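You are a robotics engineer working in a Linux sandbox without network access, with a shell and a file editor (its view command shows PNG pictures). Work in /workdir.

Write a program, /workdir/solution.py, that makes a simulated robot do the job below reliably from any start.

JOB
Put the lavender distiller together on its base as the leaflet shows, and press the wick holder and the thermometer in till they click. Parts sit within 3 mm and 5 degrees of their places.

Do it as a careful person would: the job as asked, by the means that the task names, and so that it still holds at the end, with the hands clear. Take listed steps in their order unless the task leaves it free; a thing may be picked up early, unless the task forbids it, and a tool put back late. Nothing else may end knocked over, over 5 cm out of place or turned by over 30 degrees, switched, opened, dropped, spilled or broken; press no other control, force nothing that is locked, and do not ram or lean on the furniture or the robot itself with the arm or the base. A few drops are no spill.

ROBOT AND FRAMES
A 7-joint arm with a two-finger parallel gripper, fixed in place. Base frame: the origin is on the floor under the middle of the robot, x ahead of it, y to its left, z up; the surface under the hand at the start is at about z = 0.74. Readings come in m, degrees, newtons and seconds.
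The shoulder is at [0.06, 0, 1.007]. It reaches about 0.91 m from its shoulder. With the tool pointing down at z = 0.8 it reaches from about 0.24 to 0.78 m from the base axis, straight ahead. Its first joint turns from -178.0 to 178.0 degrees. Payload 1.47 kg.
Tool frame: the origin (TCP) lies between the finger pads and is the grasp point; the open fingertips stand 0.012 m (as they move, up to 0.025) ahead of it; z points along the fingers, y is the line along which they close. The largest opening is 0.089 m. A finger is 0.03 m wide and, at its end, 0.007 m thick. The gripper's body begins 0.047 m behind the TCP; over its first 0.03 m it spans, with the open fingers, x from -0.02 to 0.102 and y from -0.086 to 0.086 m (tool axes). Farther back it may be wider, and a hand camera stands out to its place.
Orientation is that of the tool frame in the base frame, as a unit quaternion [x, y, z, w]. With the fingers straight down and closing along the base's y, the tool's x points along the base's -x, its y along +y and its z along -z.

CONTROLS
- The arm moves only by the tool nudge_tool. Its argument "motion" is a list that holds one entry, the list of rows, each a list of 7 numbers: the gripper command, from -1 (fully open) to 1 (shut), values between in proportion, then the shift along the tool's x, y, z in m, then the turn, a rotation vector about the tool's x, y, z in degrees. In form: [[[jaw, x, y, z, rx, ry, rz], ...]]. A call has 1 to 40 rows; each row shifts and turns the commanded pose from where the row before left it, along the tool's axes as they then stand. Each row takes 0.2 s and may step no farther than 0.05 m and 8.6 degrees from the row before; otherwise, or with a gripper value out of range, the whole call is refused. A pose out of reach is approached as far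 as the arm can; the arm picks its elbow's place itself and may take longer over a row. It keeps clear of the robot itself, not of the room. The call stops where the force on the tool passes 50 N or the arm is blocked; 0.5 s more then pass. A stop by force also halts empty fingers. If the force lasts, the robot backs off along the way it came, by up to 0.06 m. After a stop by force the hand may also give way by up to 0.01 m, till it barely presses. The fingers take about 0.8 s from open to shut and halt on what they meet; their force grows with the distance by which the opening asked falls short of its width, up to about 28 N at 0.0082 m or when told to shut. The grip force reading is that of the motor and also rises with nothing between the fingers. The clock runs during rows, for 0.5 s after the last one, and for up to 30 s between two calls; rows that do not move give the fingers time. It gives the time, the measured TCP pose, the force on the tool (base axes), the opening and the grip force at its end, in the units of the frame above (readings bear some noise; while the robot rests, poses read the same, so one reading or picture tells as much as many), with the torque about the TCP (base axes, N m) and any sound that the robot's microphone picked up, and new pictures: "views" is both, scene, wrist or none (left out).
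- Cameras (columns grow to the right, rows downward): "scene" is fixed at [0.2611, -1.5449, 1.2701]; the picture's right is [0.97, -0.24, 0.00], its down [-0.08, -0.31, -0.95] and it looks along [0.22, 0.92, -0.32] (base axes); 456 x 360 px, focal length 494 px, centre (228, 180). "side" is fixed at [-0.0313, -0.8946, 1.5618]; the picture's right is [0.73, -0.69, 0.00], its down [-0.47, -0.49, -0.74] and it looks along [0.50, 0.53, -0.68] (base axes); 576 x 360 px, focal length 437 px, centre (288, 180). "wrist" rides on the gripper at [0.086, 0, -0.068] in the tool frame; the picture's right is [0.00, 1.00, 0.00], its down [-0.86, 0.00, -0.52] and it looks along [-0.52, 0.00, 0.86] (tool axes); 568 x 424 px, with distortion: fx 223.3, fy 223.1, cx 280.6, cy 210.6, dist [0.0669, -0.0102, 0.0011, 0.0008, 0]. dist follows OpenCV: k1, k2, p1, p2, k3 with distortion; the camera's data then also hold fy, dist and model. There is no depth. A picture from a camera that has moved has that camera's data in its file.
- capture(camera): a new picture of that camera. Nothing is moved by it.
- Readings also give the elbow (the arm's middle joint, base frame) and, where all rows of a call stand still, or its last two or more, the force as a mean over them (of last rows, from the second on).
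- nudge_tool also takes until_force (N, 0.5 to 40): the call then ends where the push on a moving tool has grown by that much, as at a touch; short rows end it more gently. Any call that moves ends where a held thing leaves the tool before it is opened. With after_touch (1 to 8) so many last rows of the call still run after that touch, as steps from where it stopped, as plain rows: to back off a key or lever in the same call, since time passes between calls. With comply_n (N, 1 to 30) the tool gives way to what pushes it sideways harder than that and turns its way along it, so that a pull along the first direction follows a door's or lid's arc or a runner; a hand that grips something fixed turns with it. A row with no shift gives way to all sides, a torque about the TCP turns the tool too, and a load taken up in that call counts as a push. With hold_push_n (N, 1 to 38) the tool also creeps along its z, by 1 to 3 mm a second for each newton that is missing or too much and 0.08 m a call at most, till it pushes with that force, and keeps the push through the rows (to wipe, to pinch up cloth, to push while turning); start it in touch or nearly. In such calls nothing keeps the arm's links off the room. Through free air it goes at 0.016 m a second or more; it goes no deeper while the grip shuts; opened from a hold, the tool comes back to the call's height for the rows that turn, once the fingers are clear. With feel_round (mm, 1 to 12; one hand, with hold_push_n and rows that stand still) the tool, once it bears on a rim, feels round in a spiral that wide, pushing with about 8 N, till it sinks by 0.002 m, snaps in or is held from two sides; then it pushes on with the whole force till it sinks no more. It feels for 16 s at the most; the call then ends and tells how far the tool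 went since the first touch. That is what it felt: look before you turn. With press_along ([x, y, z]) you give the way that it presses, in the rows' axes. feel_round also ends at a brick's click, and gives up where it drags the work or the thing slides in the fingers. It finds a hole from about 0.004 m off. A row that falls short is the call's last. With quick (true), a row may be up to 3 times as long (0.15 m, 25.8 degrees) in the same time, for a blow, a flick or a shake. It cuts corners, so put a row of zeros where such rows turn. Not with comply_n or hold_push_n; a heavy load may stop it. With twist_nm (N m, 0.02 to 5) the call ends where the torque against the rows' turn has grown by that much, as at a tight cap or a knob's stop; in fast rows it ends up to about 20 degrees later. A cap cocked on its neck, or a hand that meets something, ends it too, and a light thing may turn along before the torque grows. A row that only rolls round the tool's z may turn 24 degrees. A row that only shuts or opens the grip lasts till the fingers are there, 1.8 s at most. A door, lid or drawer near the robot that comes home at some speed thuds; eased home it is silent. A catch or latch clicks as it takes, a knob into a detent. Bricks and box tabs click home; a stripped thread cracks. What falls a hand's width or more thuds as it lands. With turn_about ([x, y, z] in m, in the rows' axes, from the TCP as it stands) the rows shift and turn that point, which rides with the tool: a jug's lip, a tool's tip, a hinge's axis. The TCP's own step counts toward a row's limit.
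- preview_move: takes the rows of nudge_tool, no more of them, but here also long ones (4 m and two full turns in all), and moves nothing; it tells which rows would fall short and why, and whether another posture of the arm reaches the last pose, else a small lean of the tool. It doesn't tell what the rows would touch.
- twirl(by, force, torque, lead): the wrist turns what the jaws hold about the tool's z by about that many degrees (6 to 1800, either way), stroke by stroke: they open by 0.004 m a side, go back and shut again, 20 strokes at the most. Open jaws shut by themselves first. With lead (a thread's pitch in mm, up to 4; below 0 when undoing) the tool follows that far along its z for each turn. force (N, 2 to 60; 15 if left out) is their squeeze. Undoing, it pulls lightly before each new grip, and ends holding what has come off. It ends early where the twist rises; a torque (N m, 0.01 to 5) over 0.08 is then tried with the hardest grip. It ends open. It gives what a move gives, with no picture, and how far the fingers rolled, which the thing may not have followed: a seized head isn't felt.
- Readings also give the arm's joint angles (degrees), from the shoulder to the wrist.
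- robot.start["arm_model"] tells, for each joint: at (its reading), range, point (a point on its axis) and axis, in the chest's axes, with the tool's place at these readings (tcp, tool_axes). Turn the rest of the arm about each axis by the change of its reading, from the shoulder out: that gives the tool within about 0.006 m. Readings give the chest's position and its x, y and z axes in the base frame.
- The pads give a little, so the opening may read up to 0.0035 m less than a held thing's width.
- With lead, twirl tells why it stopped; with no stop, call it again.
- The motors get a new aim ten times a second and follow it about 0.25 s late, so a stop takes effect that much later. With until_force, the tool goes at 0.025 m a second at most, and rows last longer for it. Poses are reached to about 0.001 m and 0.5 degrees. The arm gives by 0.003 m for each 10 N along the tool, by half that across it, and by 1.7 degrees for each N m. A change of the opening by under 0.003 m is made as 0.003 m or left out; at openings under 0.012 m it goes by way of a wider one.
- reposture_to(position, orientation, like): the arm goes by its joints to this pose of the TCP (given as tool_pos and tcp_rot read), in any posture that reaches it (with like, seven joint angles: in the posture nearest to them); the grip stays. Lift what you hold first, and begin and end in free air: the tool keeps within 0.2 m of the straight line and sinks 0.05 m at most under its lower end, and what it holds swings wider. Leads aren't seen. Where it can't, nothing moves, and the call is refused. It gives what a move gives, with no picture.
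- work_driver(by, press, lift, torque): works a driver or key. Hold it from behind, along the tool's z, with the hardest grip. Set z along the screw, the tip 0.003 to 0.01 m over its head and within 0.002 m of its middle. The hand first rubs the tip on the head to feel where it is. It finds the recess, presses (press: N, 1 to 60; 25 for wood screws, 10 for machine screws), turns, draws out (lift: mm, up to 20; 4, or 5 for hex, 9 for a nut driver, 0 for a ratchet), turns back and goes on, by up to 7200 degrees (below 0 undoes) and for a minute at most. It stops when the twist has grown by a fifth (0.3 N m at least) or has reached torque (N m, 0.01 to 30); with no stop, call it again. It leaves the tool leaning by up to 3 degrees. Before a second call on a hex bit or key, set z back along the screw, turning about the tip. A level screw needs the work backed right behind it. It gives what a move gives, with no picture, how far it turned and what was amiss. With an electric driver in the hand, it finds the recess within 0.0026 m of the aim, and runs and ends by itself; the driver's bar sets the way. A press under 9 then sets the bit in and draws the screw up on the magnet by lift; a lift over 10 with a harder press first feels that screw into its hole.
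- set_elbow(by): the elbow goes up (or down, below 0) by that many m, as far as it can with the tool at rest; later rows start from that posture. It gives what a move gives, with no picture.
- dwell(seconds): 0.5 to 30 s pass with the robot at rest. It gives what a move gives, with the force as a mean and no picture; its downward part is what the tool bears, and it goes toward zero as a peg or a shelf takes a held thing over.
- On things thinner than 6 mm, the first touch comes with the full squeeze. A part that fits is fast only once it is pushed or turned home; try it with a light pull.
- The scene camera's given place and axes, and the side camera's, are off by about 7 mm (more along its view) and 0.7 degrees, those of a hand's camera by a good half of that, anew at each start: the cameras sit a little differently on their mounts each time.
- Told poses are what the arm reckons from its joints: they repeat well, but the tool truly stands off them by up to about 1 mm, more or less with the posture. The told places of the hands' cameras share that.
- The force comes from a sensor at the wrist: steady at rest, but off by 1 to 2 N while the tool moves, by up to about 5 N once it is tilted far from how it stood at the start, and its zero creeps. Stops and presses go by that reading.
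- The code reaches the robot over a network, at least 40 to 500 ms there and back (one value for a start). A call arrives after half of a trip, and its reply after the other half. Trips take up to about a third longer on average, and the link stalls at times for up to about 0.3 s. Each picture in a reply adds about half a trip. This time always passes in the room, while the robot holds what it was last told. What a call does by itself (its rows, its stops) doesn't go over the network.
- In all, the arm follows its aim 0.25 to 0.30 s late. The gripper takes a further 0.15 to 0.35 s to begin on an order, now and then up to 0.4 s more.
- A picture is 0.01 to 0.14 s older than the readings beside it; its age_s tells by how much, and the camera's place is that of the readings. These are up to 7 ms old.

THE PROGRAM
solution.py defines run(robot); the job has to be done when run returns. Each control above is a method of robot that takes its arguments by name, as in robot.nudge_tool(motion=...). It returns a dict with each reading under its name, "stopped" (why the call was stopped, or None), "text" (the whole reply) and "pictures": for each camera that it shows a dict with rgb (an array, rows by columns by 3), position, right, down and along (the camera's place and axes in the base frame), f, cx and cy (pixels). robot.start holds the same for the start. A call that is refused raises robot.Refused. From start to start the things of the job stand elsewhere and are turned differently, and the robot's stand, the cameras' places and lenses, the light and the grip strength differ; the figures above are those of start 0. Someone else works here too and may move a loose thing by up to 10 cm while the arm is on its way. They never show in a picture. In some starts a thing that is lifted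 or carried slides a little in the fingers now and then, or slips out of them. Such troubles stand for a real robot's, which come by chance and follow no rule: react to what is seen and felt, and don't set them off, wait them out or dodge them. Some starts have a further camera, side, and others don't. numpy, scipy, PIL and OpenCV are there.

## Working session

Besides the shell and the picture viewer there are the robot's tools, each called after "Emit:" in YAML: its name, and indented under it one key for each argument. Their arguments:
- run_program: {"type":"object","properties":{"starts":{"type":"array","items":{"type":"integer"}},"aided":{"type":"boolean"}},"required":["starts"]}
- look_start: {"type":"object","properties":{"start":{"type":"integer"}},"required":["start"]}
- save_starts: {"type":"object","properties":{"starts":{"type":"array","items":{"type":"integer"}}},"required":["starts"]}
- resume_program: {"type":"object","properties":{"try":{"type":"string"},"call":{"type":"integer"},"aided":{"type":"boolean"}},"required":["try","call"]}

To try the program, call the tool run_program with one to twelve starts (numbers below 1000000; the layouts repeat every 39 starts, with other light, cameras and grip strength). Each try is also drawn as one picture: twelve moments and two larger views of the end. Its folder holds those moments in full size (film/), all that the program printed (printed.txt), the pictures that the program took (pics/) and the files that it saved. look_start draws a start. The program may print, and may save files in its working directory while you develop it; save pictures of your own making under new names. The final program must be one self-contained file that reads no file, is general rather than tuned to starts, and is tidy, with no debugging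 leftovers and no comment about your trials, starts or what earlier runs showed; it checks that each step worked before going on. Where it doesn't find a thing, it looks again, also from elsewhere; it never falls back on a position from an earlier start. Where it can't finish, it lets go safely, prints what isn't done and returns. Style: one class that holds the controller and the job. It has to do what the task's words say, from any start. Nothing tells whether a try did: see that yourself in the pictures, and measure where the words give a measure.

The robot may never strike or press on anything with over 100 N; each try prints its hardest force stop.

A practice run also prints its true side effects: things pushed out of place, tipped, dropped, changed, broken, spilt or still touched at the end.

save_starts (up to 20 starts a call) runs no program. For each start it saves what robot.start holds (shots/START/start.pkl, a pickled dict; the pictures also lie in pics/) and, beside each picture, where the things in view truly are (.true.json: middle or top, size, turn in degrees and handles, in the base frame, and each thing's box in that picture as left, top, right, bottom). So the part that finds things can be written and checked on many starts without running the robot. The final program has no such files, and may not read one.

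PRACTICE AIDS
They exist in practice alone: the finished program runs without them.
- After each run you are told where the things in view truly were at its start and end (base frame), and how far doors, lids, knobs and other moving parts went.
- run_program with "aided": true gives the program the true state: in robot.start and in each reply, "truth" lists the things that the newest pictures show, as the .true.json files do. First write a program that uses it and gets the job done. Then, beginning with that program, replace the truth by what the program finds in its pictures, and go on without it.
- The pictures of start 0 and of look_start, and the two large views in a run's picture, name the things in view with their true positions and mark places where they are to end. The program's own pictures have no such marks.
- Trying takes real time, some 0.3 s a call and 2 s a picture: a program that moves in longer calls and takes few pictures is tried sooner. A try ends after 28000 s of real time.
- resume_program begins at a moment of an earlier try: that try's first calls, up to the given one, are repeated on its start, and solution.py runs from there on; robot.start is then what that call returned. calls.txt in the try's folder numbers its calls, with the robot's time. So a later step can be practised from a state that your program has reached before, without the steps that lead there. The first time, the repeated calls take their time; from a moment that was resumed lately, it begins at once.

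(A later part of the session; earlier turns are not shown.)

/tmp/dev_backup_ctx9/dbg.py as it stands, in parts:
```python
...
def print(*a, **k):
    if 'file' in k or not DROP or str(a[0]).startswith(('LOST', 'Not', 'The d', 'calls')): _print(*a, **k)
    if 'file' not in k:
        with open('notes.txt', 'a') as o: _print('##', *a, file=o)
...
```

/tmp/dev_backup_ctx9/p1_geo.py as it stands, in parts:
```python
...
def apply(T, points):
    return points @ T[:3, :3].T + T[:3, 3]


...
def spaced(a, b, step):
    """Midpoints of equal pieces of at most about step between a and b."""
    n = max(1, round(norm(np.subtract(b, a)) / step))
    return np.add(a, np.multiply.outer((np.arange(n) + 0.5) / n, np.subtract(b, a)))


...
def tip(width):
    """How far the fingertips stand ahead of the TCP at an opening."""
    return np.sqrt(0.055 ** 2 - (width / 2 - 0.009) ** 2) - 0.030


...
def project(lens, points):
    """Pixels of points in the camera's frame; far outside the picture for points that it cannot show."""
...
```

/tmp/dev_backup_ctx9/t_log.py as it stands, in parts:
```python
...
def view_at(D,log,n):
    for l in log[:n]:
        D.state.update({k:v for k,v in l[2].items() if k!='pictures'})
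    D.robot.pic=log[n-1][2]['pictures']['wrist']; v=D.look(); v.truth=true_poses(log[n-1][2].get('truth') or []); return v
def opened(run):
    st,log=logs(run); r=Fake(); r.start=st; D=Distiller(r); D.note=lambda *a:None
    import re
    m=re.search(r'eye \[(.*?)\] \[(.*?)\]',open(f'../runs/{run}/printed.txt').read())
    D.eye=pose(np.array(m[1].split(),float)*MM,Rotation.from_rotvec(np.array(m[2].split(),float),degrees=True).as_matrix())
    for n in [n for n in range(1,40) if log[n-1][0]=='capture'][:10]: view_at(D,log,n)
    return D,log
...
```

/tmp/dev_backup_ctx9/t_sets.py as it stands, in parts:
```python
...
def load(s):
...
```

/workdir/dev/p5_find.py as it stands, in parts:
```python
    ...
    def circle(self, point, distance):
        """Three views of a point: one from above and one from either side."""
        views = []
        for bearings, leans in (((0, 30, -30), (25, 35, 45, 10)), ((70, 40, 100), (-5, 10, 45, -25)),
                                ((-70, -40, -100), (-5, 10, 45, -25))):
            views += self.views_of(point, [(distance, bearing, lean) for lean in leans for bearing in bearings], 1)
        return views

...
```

View /tmp/o.png

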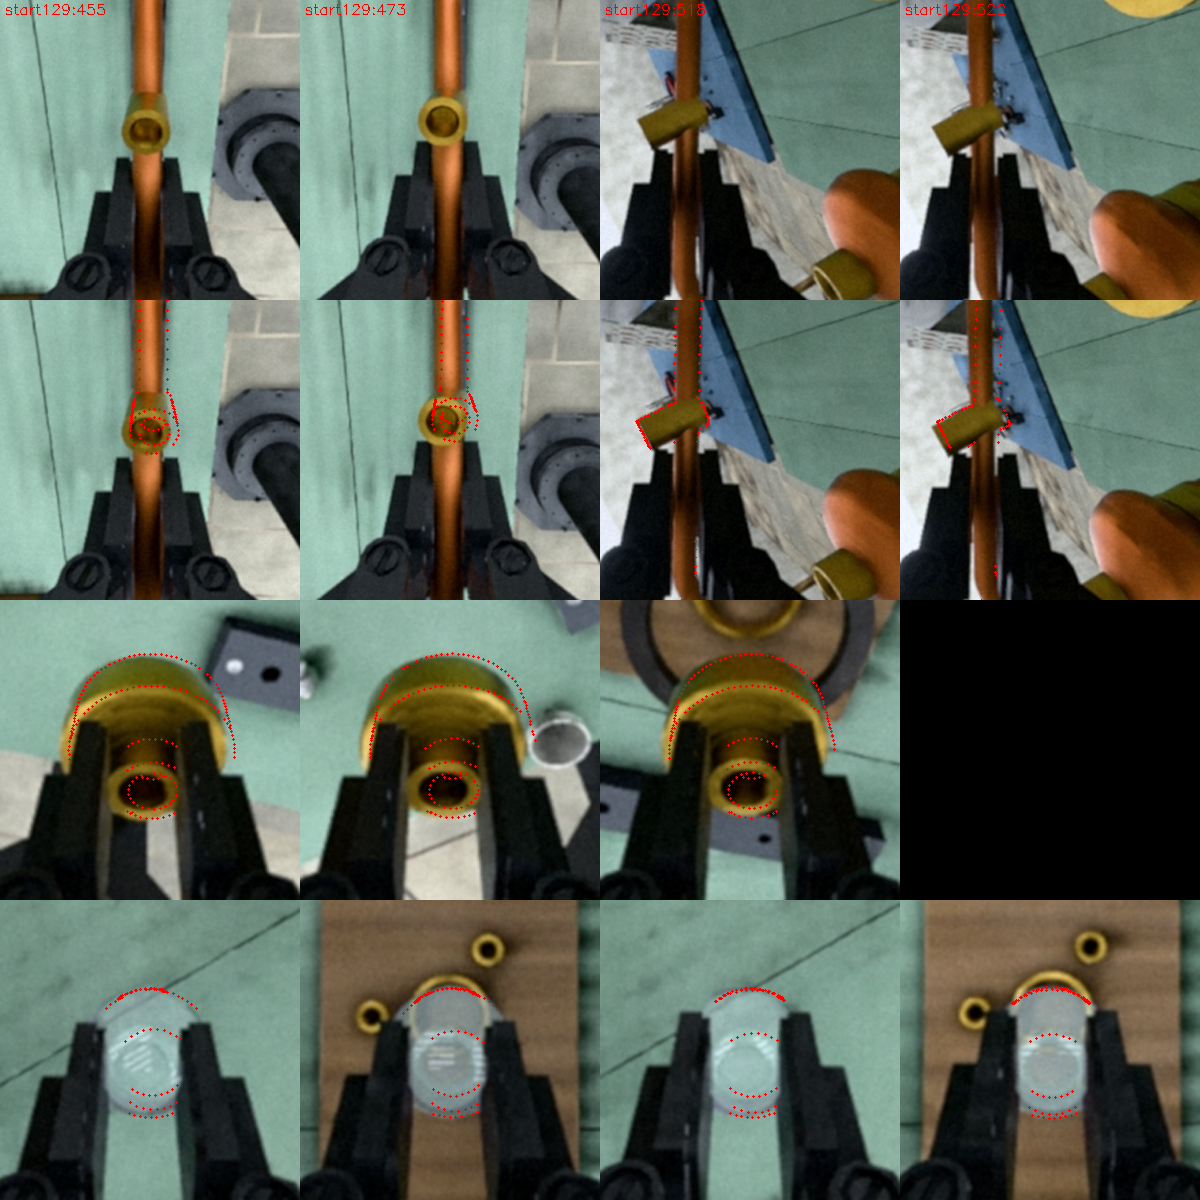

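```bash
cd /workdir/dev; export OMP_NUM_THREADS=1; cat t_sets.py; cat > t_fing.py <<'EOF'
exec(open('t_log.py').read().split("if __name__")[0])
run=sys.argv[1]; D,log=opened(run); notes,eye,ground=pickle.load(open(f'../runs/{run}/notes.pkl','rb')); D.eye=eye
ims=[]
for n in map(int,sys.argv[2].split(',')):
    v=view_at(D,log,n); w=D.state['gripper_width']; im=cv2.resize(v.picture['rgb'][200:424,130:430,::-1],None,fx=2,fy=2,interpolation=cv2.INTER_CUBIC)
    im=np.uint8(255*(im/255.)**.6)
    for side in (-1,1):
        for x in (-.015,.015):
            edge=spaced((x,side*w/2,tip(w)-.03),(x,side*w/2,tip(w)),.002)
            for u in (project(D.lens,apply(inv(D.mount@D.eye),edge))-[130,200]+.5)*2: cv2.circle(im,tuple(u.astype(int)),1,(0,0,255),-1)
    ims.append(im)
cv2.imwrite('/tmp/o.png',np.hstack(ims))
print([ (n+1) for n,l in enumerate(log[:42]) if l[0]=='capture'])
EOF
python3 t_fing.py 026_start129 33,39; grep -n "capture" ../runs/026_start129/trace.txt | head -20 | cut -c1-200; sed -n 15,34p ../runs/026_start129/trace.txt | cut -c1-190 | grep repo
```

```text
import sys,pickle,time,glob
for f in ('p1_geo.py','p2_job.py','p3_arm.py'): src=open(f).read(); exec(src) if f!='p3_arm.py' else None
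import os
parts=['p3_arm.py','p4_see.py']+(['p5_find.py'] if os.path.exists('p5_find.py') else [])+['p6_do.py']
exec(''.join(open(f).read() for f in parts)); exec(open('t_truth.py').read())
from lay import truth
SETS={1:'009',4:'009',8:'009',12:'010',16:'010',19:'010',22:'010',38:'010'}
WORM={1:43,22:5,35:10}
class Fake:
    Refused=Exception
    def capture(s,camera): return dict(pictures={'wrist':s.pic},stopped=None)
def load(s):
    d=pickle.load(open(f'../shots/{s}/start.pkl','rb')); r=Fake(); r.start=d; D=Distiller(r); D.note=lambda *a:None
    S=pickle.load(open(f'../runs/{SETS[s]}_start{s}/shots.pkl','rb')); views=[]; th=dict(truth(s))
    for x in S:
        r.pic=x['pic']; D.state['tool_pos']=x['p']; D.state['tcp_rot']=Rotation.from_matrix(x['R']).as_quat(); v=D.look(); v.rgb=x['pic']['rgb']; views.append(v)
        th.update({t['name']:t for t in x['truth']})
    at=with_fixtures(true_poses(th.values()))
    if s in WORM:
        T=turn('z',WORM[s])@turn('y',90); T[:3,3]=np.array(th['copper worm']['centre'])-T[:3,:3]@[0,0,.0575]; at['worm']=T
    if s==38:
        T=turn('z',45)@turn('y',63); T[:3,3]=np.array(th['small funnel']['centre'])-T[:3,:3]@[0,0,.0156]; at['funnel']=T
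    return D,views,at
[4, 6, 8, 10, 12, 14, 16, 18, 20, 23, 25, 27, 29, 33, 39, 41]
4:4 capture t=0.0 real=0.8 p=None w=None F=None q=None   
6:6 capture t=0.0 real=0.8 p=None w=None F=None q=None   
8:8 capture t=0.0 real=1.0 p=None w=None F=None q=None   
10:10 capture t=0.0 real=0.9 p=None w=None F=None q=None   
12:12 capture t=0.0 real=1.1 p=None w=None F=None q=None   
14:14 capture t=0.0 real=2.2 p=None w=None F=None q=None   
16:16 capture t=0.0 real=0.8 p=None w=None F=None q=None   
18:18 capture t=0.0 real=1.5 p=None w=None F=None q=None   
20:20 capture t=0.0 real=0.9 p=None w=None F=None q=None   
23:23 capture t=0.0 real=1.2 p=None w=None F=None q=None   
25:25 capture t=0.0 real=2.3 p=None w=None F=None q=None   
27:27 capture t=0.0 real=1.8 p=None w=None F=None q=None   
29:29 capture t=0.0 real=1.4 p=None w=None F=None q=None   
33:33 capture t=0.0 real=1.9 p=None w=None F=None q=None   
39:39 capture t=0.0 real=1.0 p=None w=None F=None q=None   
41:41 capture t=0.0 real=1.7 p=None w=None F=None q=None   
45:45 capture t=0.0 real=2.0 p=None w=None F=None q=None   
49:49 capture t=0.0 real=2.3 p=None w=None F=None q=None   
54:54 capture t=0.0 real=2.4 p=None w=None F=None q=None   
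56:56 capture t=0.0 real=3.0 p=None w=None F=None q=None   
15 reposture_to t=21.8 real=1.1 p=[0.4926, 0.3626, 1.1034] w=0.0888 F=[-0.4, -0.1, -0.2] q=[40.1, -7.9, 0.0, 117.6, -0.3, 35.1, 0.3]   
17 reposture_to t=24.1 real=1.6 p=[0.6163, 0.0981, 1.1036] w=0.0888 F=[-0.4, 0.1, -0.3] q=[11.4, -7.8, -1.3, 117.6, -0.4, 35.0, 0.2]   
19 reposture_to t=26.2 real=1.3 p=[0.5913, -0.192, 1.1034] w=0.0888 F=[-0.1, -0.3, -0.4] q=[-17.4, -7.8, -2.4, 117.5, -0.2, 35.3, 0.3]   
21 reposture_to t=59.4 real=19.2 p=[0.6901, 0.1086, 1.0317] w=0.0888 F=[-0.2, -0.4, -0.6] q=[10.0, 17.6, -1.5, 89.9, 5.0, 54.0, 50.6]   
22 reposture_to t=62.1 real=2.5 p=[0.577, 0.4361, 0.9271] w=0.0888 F=[0.0, 0.0, -0.5] q=[36.8, 42.9, 0.3, 62.8, 9.9, 72.0, 101.5]   
24 reposture_to t=65.7 real=2.6 p=[0.5465, 0.4519, 0.9291] w=0.0888 F=[-0.2, -0.1, -0.5] q=[41.9, 32.5, 1.3, 81.3, -0.8, 56.3, 0.5]   
26 reposture_to t=69.2 real=2.1 p=[0.5338, 0.4787, 0.9264] w=0.0888 F=[0.0, -0.3, -0.4] q=[47.4, 41.9, 1.7, 64.6, -11.4, 71.2, -100.6]   
28 reposture_to t=71.7 real=1.4 p=[0.5333, 0.4545, 0.9269] w=0.0888 F=[-0.4, -0.3, -0.4] q=[43.4, 31.9, 2.4, 82.3, -7.2, 57.3, -148.7]   
30 reposture_to t=74.8 real=1.7 p=[0.5204, 0.4504, 0.9242] w=0.0888 F=[-0.2, -0.2, -0.3] q=[42.6, 20.0, 1.9, 108.8, -2.4, 24.4, -75.3]   
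31 reposture_to t=77.2 real=1.8 p=[0.4897, 0.4002, 0.9399] w=0.0888 F=[-0.5, -0.8, -0.2] q=[44.2, 8.1, -0.9, 135.5, 1.8, -8.6, -1.2]   
32 reposture_to t=78.3 real=1.3 p=[0.4911, 0.3999, 0.8894] w=0.0888 F=[-0.7, 0.2, -0.3] q=[42.3, 15.6, 0.8, 136.2, 1.2, -16.8, -1.1]   
```

View /tmp/o.png

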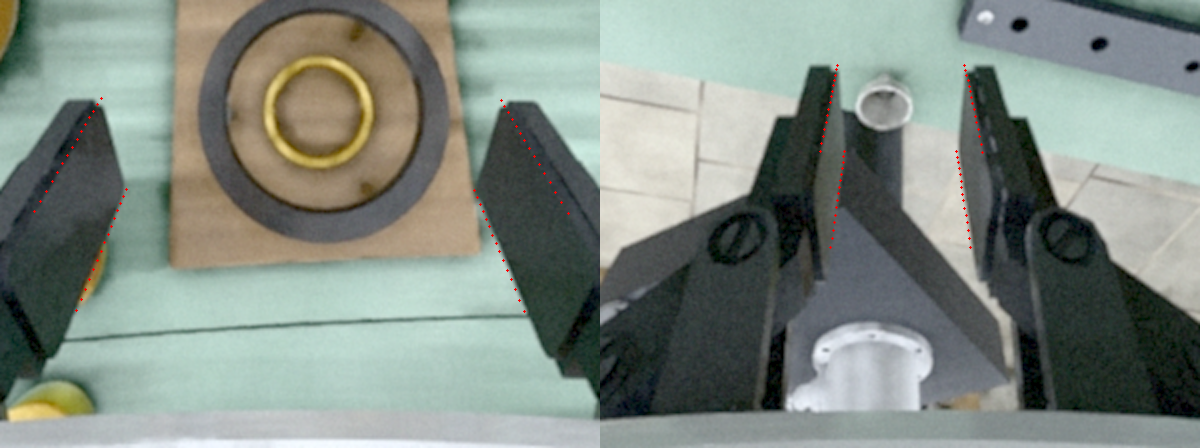

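```bash
cd /workdir/dev; export OMP_NUM_THREADS=1; cat > t_fing2.py <<'EOF'
exec(open('t_log.py').read().split("if __name__")[0])
run=sys.argv[1]; D,log=opened(run); notes,eye,ground=pickle.load(open(f'../runs/{run}/notes.pkl','rb')); D.eye=eye
ims=[]
for n in map(int,sys.argv[2].split(',')):
    v=view_at(D,log,n); w=D.state['gripper_width']; im=cv2.resize(v.picture['rgb'][190:370,220:340,::-1],None,fx=2.5,fy=2.5,interpolation=cv2.INTER_CUBIC)
    im=np.uint8(255*(im/255.)**.6); M=inv(D.mount)@inv(v.tool)@v.told
    print(n,w,M[:3,3]*1e3,Rotation.from_matrix(M[:3,:3]).as_rotvec(degrees=True),[x[3][0][:3,3]*1e3 for x in notes if x[0]==n and x[1]=='load'])
    for side in (-1,1):
        for x in (-.015,.015):
            edge=spaced((x,side*w/2,tip(w)-.03),(x,side*w/2,tip(w)),.002)
            for u in (project(D.lens,apply(inv(D.mount@D.eye),edge))-[220,190]+.5)*2.5: cv2.circle(im,tuple(u.astype(int)),1,(0,0,255),-1)
    cv2.putText(im,str(n),(4,14),0,.5,(0,0,255)); ims.append(im)
cv2.imwrite('/tmp/o.png',np.hstack(ims))
EOF
python3 t_fing2.py 026_start129 41,45,85,455; grep "load" ../runs/026_start129/notes.txt | cut -c1-170 | sed -n 12,45p
```

```text
41 0.0316 [-2.3 -0.9 -0.4] [-0.1 -0.  -0.1] []
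45 0.0168 [-2.1 -0.9 -0.2] [-0.  -0.1 -0.1] [array([-0.3,  0. , 46.6])]
85 0.0175 [-1.8 -0.9  0.1] [-0.1 -0.1 -0. ] [array([-0.7,  0. , 46.7])]
455 0.0096 [-1.9  1.   0.9] [-0.1 -0.1 -0.1] [array([-3. ,  0. , 93.4])]
184 load flask moved [-0.4 -0.3 -0.2] q 0.24 alt [-2.1 -0.6  1.7] [ 0.3 -0.7  0.2] q 0.36 SLID vs truth [ 1.3 -3.5 -0.2] tilt 0.3/0.0
186 load flask moved [ 0.6 -0.2  0.1] q 0.55 alt [ 0.  -0.3  1.2] [0.2 0.2 0.1] q 0.64  vs truth [ 1.6 -4.8 -1.1] tilt 0.1/0.0
212 load wick holder moved [-0.  -0.1 -0. ] q 0.22 alt [-1.5 -0.   0.9] [ 0.   0.8 -0. ] q 0.23  vs truth [-1.1 -2.6 -0. ] tilt 90.7/90.0
216 load wick holder moved [ 0.2 -0.1  0.3] q 0.32 alt [ 0.5 -0.1  1.4] [ 0.  -0.1  0.1] q 0.33  vs truth [-0.9 -0.4  1.2] tilt 0.2/1.0
232 load wick holder moved [-0.1 -0.1 -0.3] q 0.39 alt [ 0.1 -0.2 -1. ] [-0.1 -0.1 -0. ] q 0.52 SLID vs truth [ 1.9 -0.8  0.2] tilt 0.2/2.0
234 load wick holder moved [ 0.  -0.   0.1] q 0.38 alt [ 0.1 -0.1 -0.1] [-0.   0.2 -0. ] q 0.38  vs truth [ 1.7 -0.8 -0.2] tilt 0.4/2.0
265 load funnel moved [ 0.1 -0.1 -0.1] q 0.38 alt [ 0.2 -0.2 -0.7] [-0.   0.1  0. ] q 0.43  vs truth [ 0.9 -1.3  0. ] tilt 0.0/1.0
269 load funnel moved [-0.1 -0.1  0.1] q 0.44 alt [ 0.3 -0.2 -0.7] [0.1 0.2 0. ] q 0.49  vs truth [ 1.9 -2.8  0.5] tilt 0.1/1.0
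285 load pot moved [ 0.5 -0.1 -0.1] q 0.44 alt [ 1.2 -0.1 -1.1] [-0.3  0.7 -0. ] q 0.64 SLID vs truth [ 1.1 -1.6  0.7] tilt 0.2/0.0
287 load pot moved [-0.3 -0.4 -0. ] q 0.56 alt [-0.3 -0.5 -0.2] [0.1 0.  0. ] q 0.68 SLID vs truth [ 2.2 -2.7 -0.6] tilt 0.5/0.0
303 load stand moved [-0.9 -0.3 -0.5] q 0.43 alt [ 0.5 -2.1 -1.6] [0.2 0.1 0.1] q 0.68 SLID vs truth [ 0.2 -2.   0.3] tilt 0.4/0.0
305 load stand moved [0.4 0.1 1.2] q 0.57 alt [0.7 0.5 1.6] [-0.6  0.1  0.5] q 0.69 SLID vs truth [ 2.2 -3.1 -0.2] tilt 0.5/0.0
321 load sieve moved [-0.  -0.3  0.2] q 0.59 alt [-0.7 -0.4  1.8] [ 0.2 -0.1  0.1] q 0.71 SLID vs truth [-0.2 -1.   1.3] tilt 0.1/0.0
323 load sieve moved [ 0.3  0.  -0.2] q 0.31 alt [-1.2  0.   4.4] [-0.   0.2 -0. ] q 0.39  vs truth [-0.7 -0.8  1.6] tilt 0.6/1.0
338 load bucket moved [ 0.1 -0.4  0.5] q 0.38 alt [ 0.2 -0.6  0.3] [-0.7  0.2 -0. ] q 0.56 SLID vs truth [ 0.4 -1.8  0.7] tilt 0.5/0.0
341 load bucket moved [ 0.7 -0.4  0.6] q 0.34 alt [ 1.8 -0.8  0.2] [ 0.2  0.2 -1.9] q 0.74 SLID vs truth [ 1.2 -2.6  0.4] tilt 0.4/0.0
357 load column moved [ 0.2 -0.1 -0.1] q 0.31 alt [ 0.1 -0.4 -1.6] [ 0. -0.  0.] q 0.44 SLID vs truth [ 1.4 -1.7  0.6] tilt 0.5/0.0
360 load column moved [ 0.  -0.4  0.4] q 0.33 alt [-0.1 -0.1  1.6] [-0.3 -0.1  0. ] q 0.33  vs truth [ 1.6 -1.2 -1.2] tilt 0.7/0.0
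376 load worm moved [-0.  -0.9 -0.5] q 0.51 alt [ 0.6 -0.9 -1.9] [ 0.2 -0.3  0.2] q 0.57  vs truth [ 0.5 -2.8 -0.1] tilt 0.2/1.0
380 load worm moved [0.5 0.1 0. ] q 0.32 alt [ 0.7 -0.4  1.2] [0.1 0.4 0.1] q 0.34  vs truth [ 0.2 -3.1  0.3] tilt 0.7/1.0
396 load basket moved [-0.4 -0.3  0.1] q 0.59 alt [-0.5 -0.4  0.1] [-0.  -0.3  0.1] q 0.68  vs truth [ 1.3 -1.9  0.8] tilt 0.4/1.0
399 load basket moved [-0.  -0.3 -0. ] q 0.57 alt [ 0.2 -0.5 -0. ] [0.2 0.5 0.1] q 0.63  vs truth [ 1.8 -0.9  0.2] tilt 0.4/1.0
415 load lid moved [-0.1 -0.2  0. ] q 0.30 alt [-1.1 -0.5  1.2] [ 0.1 -1.2  0.3] q 0.37  vs truth [-0.2 -1.7 -0.1] tilt 0.3/0.0
419 load lid moved [ 0.5 -0.2 -0.1] q 0.23 alt [ 0.7 -0.4  0.8] [-0.1  0.5  0.1] q 0.68 SLID vs truth [ 0.4 -3.7 -0.5] tilt 0.4/1.0
435 load helmet moved [0.  0.1 0.3] q 0.45 alt [ 0.4 -0.   0.1] [-0.1  0.5 -0. ] q 0.46  vs truth [ 0.8 -2.8  1.8] tilt 0.3/0.0
438 load helmet moved [-0.2 -0.5 -0.2] q 0.43 alt [ 0.1 -0.4 -0.4] [0.3 0.  0.1] q 0.44  vs truth [ 1.3 -1.3  1. ] tilt 0.1/0.0
455 load swan neck moved [-0.  0.  0.] q 0.23 alt [ 2.2 -3.2  0.6] [1.7 2.6 1.1] q 0.45 SLID vs truth [-2.  -1.7 -0.1] tilt 0.3/2.0
457 load swan neck moved [-0.2 -0.   0. ] q 0.32 alt [-3.1 -0.   0.9] [-0.5 -1.1 -0.5] q 0.54 SLID vs truth [-2.5 -3.8  0.3] tilt 0.3/4.0
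473 load swan neck moved [-0.3  0.2 -0.1] q 0.37 alt [-1.2  2.3 -1. ] [-1.8 -0.2 -0.1] q 0.38  vs truth [-5.1 -3.6  7.2] tilt 0.3/5.0
479 load swan neck moved [-0.  0.  0.] q 0.51 alt [5.1 0.2 5.4] [-0.   5.5 -0.2] q 0.61 SLID vs truth [-22.7  -4.8  -1.5] tilt 0.1/41.0
513 load swan neck moved [-0.1 -0.2 -0.4] q 0.49 alt [ 0.2 -0.1 -3.2] [-1.9  0.5  0. ] q 0.76 SLID vs truth [ 0.2 -0.8 -1.2] tilt 88.0/90.0
518 load swan neck moved [1.1 0.2 1. ] q 0.69 alt [1.7 0.7 0.5] [-1.4 -0.1 -0.5] q 0.76 SLID vs truth [-1.2 -0.2  2.8] tilt 0.6/1.0
522 load swan neck moved [ 0.7  0.1 -0.1] q 0.18 alt [ 3.1 -0.3 -1.1] [ 0.2  2.3 -0.7] q 0.46 SLID vs truth [-1.5  2.3  3.1] tilt 0.8/4.0
556 load thermometer moved [-0.1 -0.  -0.2] q 0.43 alt [ 0.2 -0.  -0.8] [ 0.  -0.2  0. ] q 0.49  vs truth [ 0.2 -1.6  1.2] tilt 0.3/1.0
```

View /tmp/o.png

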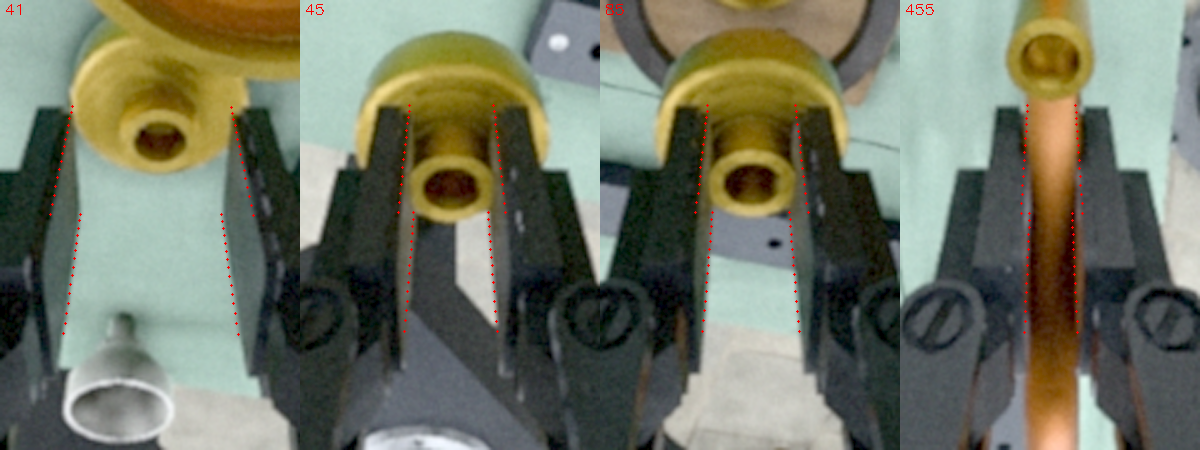

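```bash
cd /workdir; ls; ls dev; wc -l dev/p*.py
```

```text
__pycache__
dev
pics
runs
shots
solution.py
start0
ba.pkl
ba.py
ba2.py
build.sh
cam.py
dbg.py
e1.py
e2.py
e3.py
e4.py
ed.py
final_v1.py
geo.py
he6.npy
kin.py
lay.py
m1.py
m2.py
m3.py
m4.py
measured_dims.txt
mv.py
n.sh
p1_geo.py
p2_job.py
p3_arm.py
p4_see.py
p5_find.py
p6_do.py
t_27.py
t_acc.py
t_acc2.py
t_b.py
t_berth.py
t_bq.py
t_col.py
t_col2.py
t_col3.py
t_crop.py
t_dbg.py
t_drop.py
t_end.py
t_find.py
t_fing.py
t_fing2.py
t_full.py
t_gate.py
t_id.py
t_leaf.py
t_lint.py
t_load.py
t_log.py
t_map.py
t_mem.py
t_ov2.py
t_ov3.py
t_over.py
t_plan.py
t_pole.py
t_q.py
t_re.py
t_replay.py
t_roof.py
t_sets.py
t_sharp.py
t_stuck.py
t_survey.py
t_sweep.py
t_tr.py
t_truth.py
t_w.py
t_w1.py
t_x.py
t_x2.py
t_x3.py
t_x4.py
v1.py
  442 dev/p1_geo.py
  241 dev/p2_job.py
  316 dev/p3_arm.py
  199 dev/p4_see.py
  271 dev/p5_find.py
  367 dev/p6_do.py
 1836 total
```

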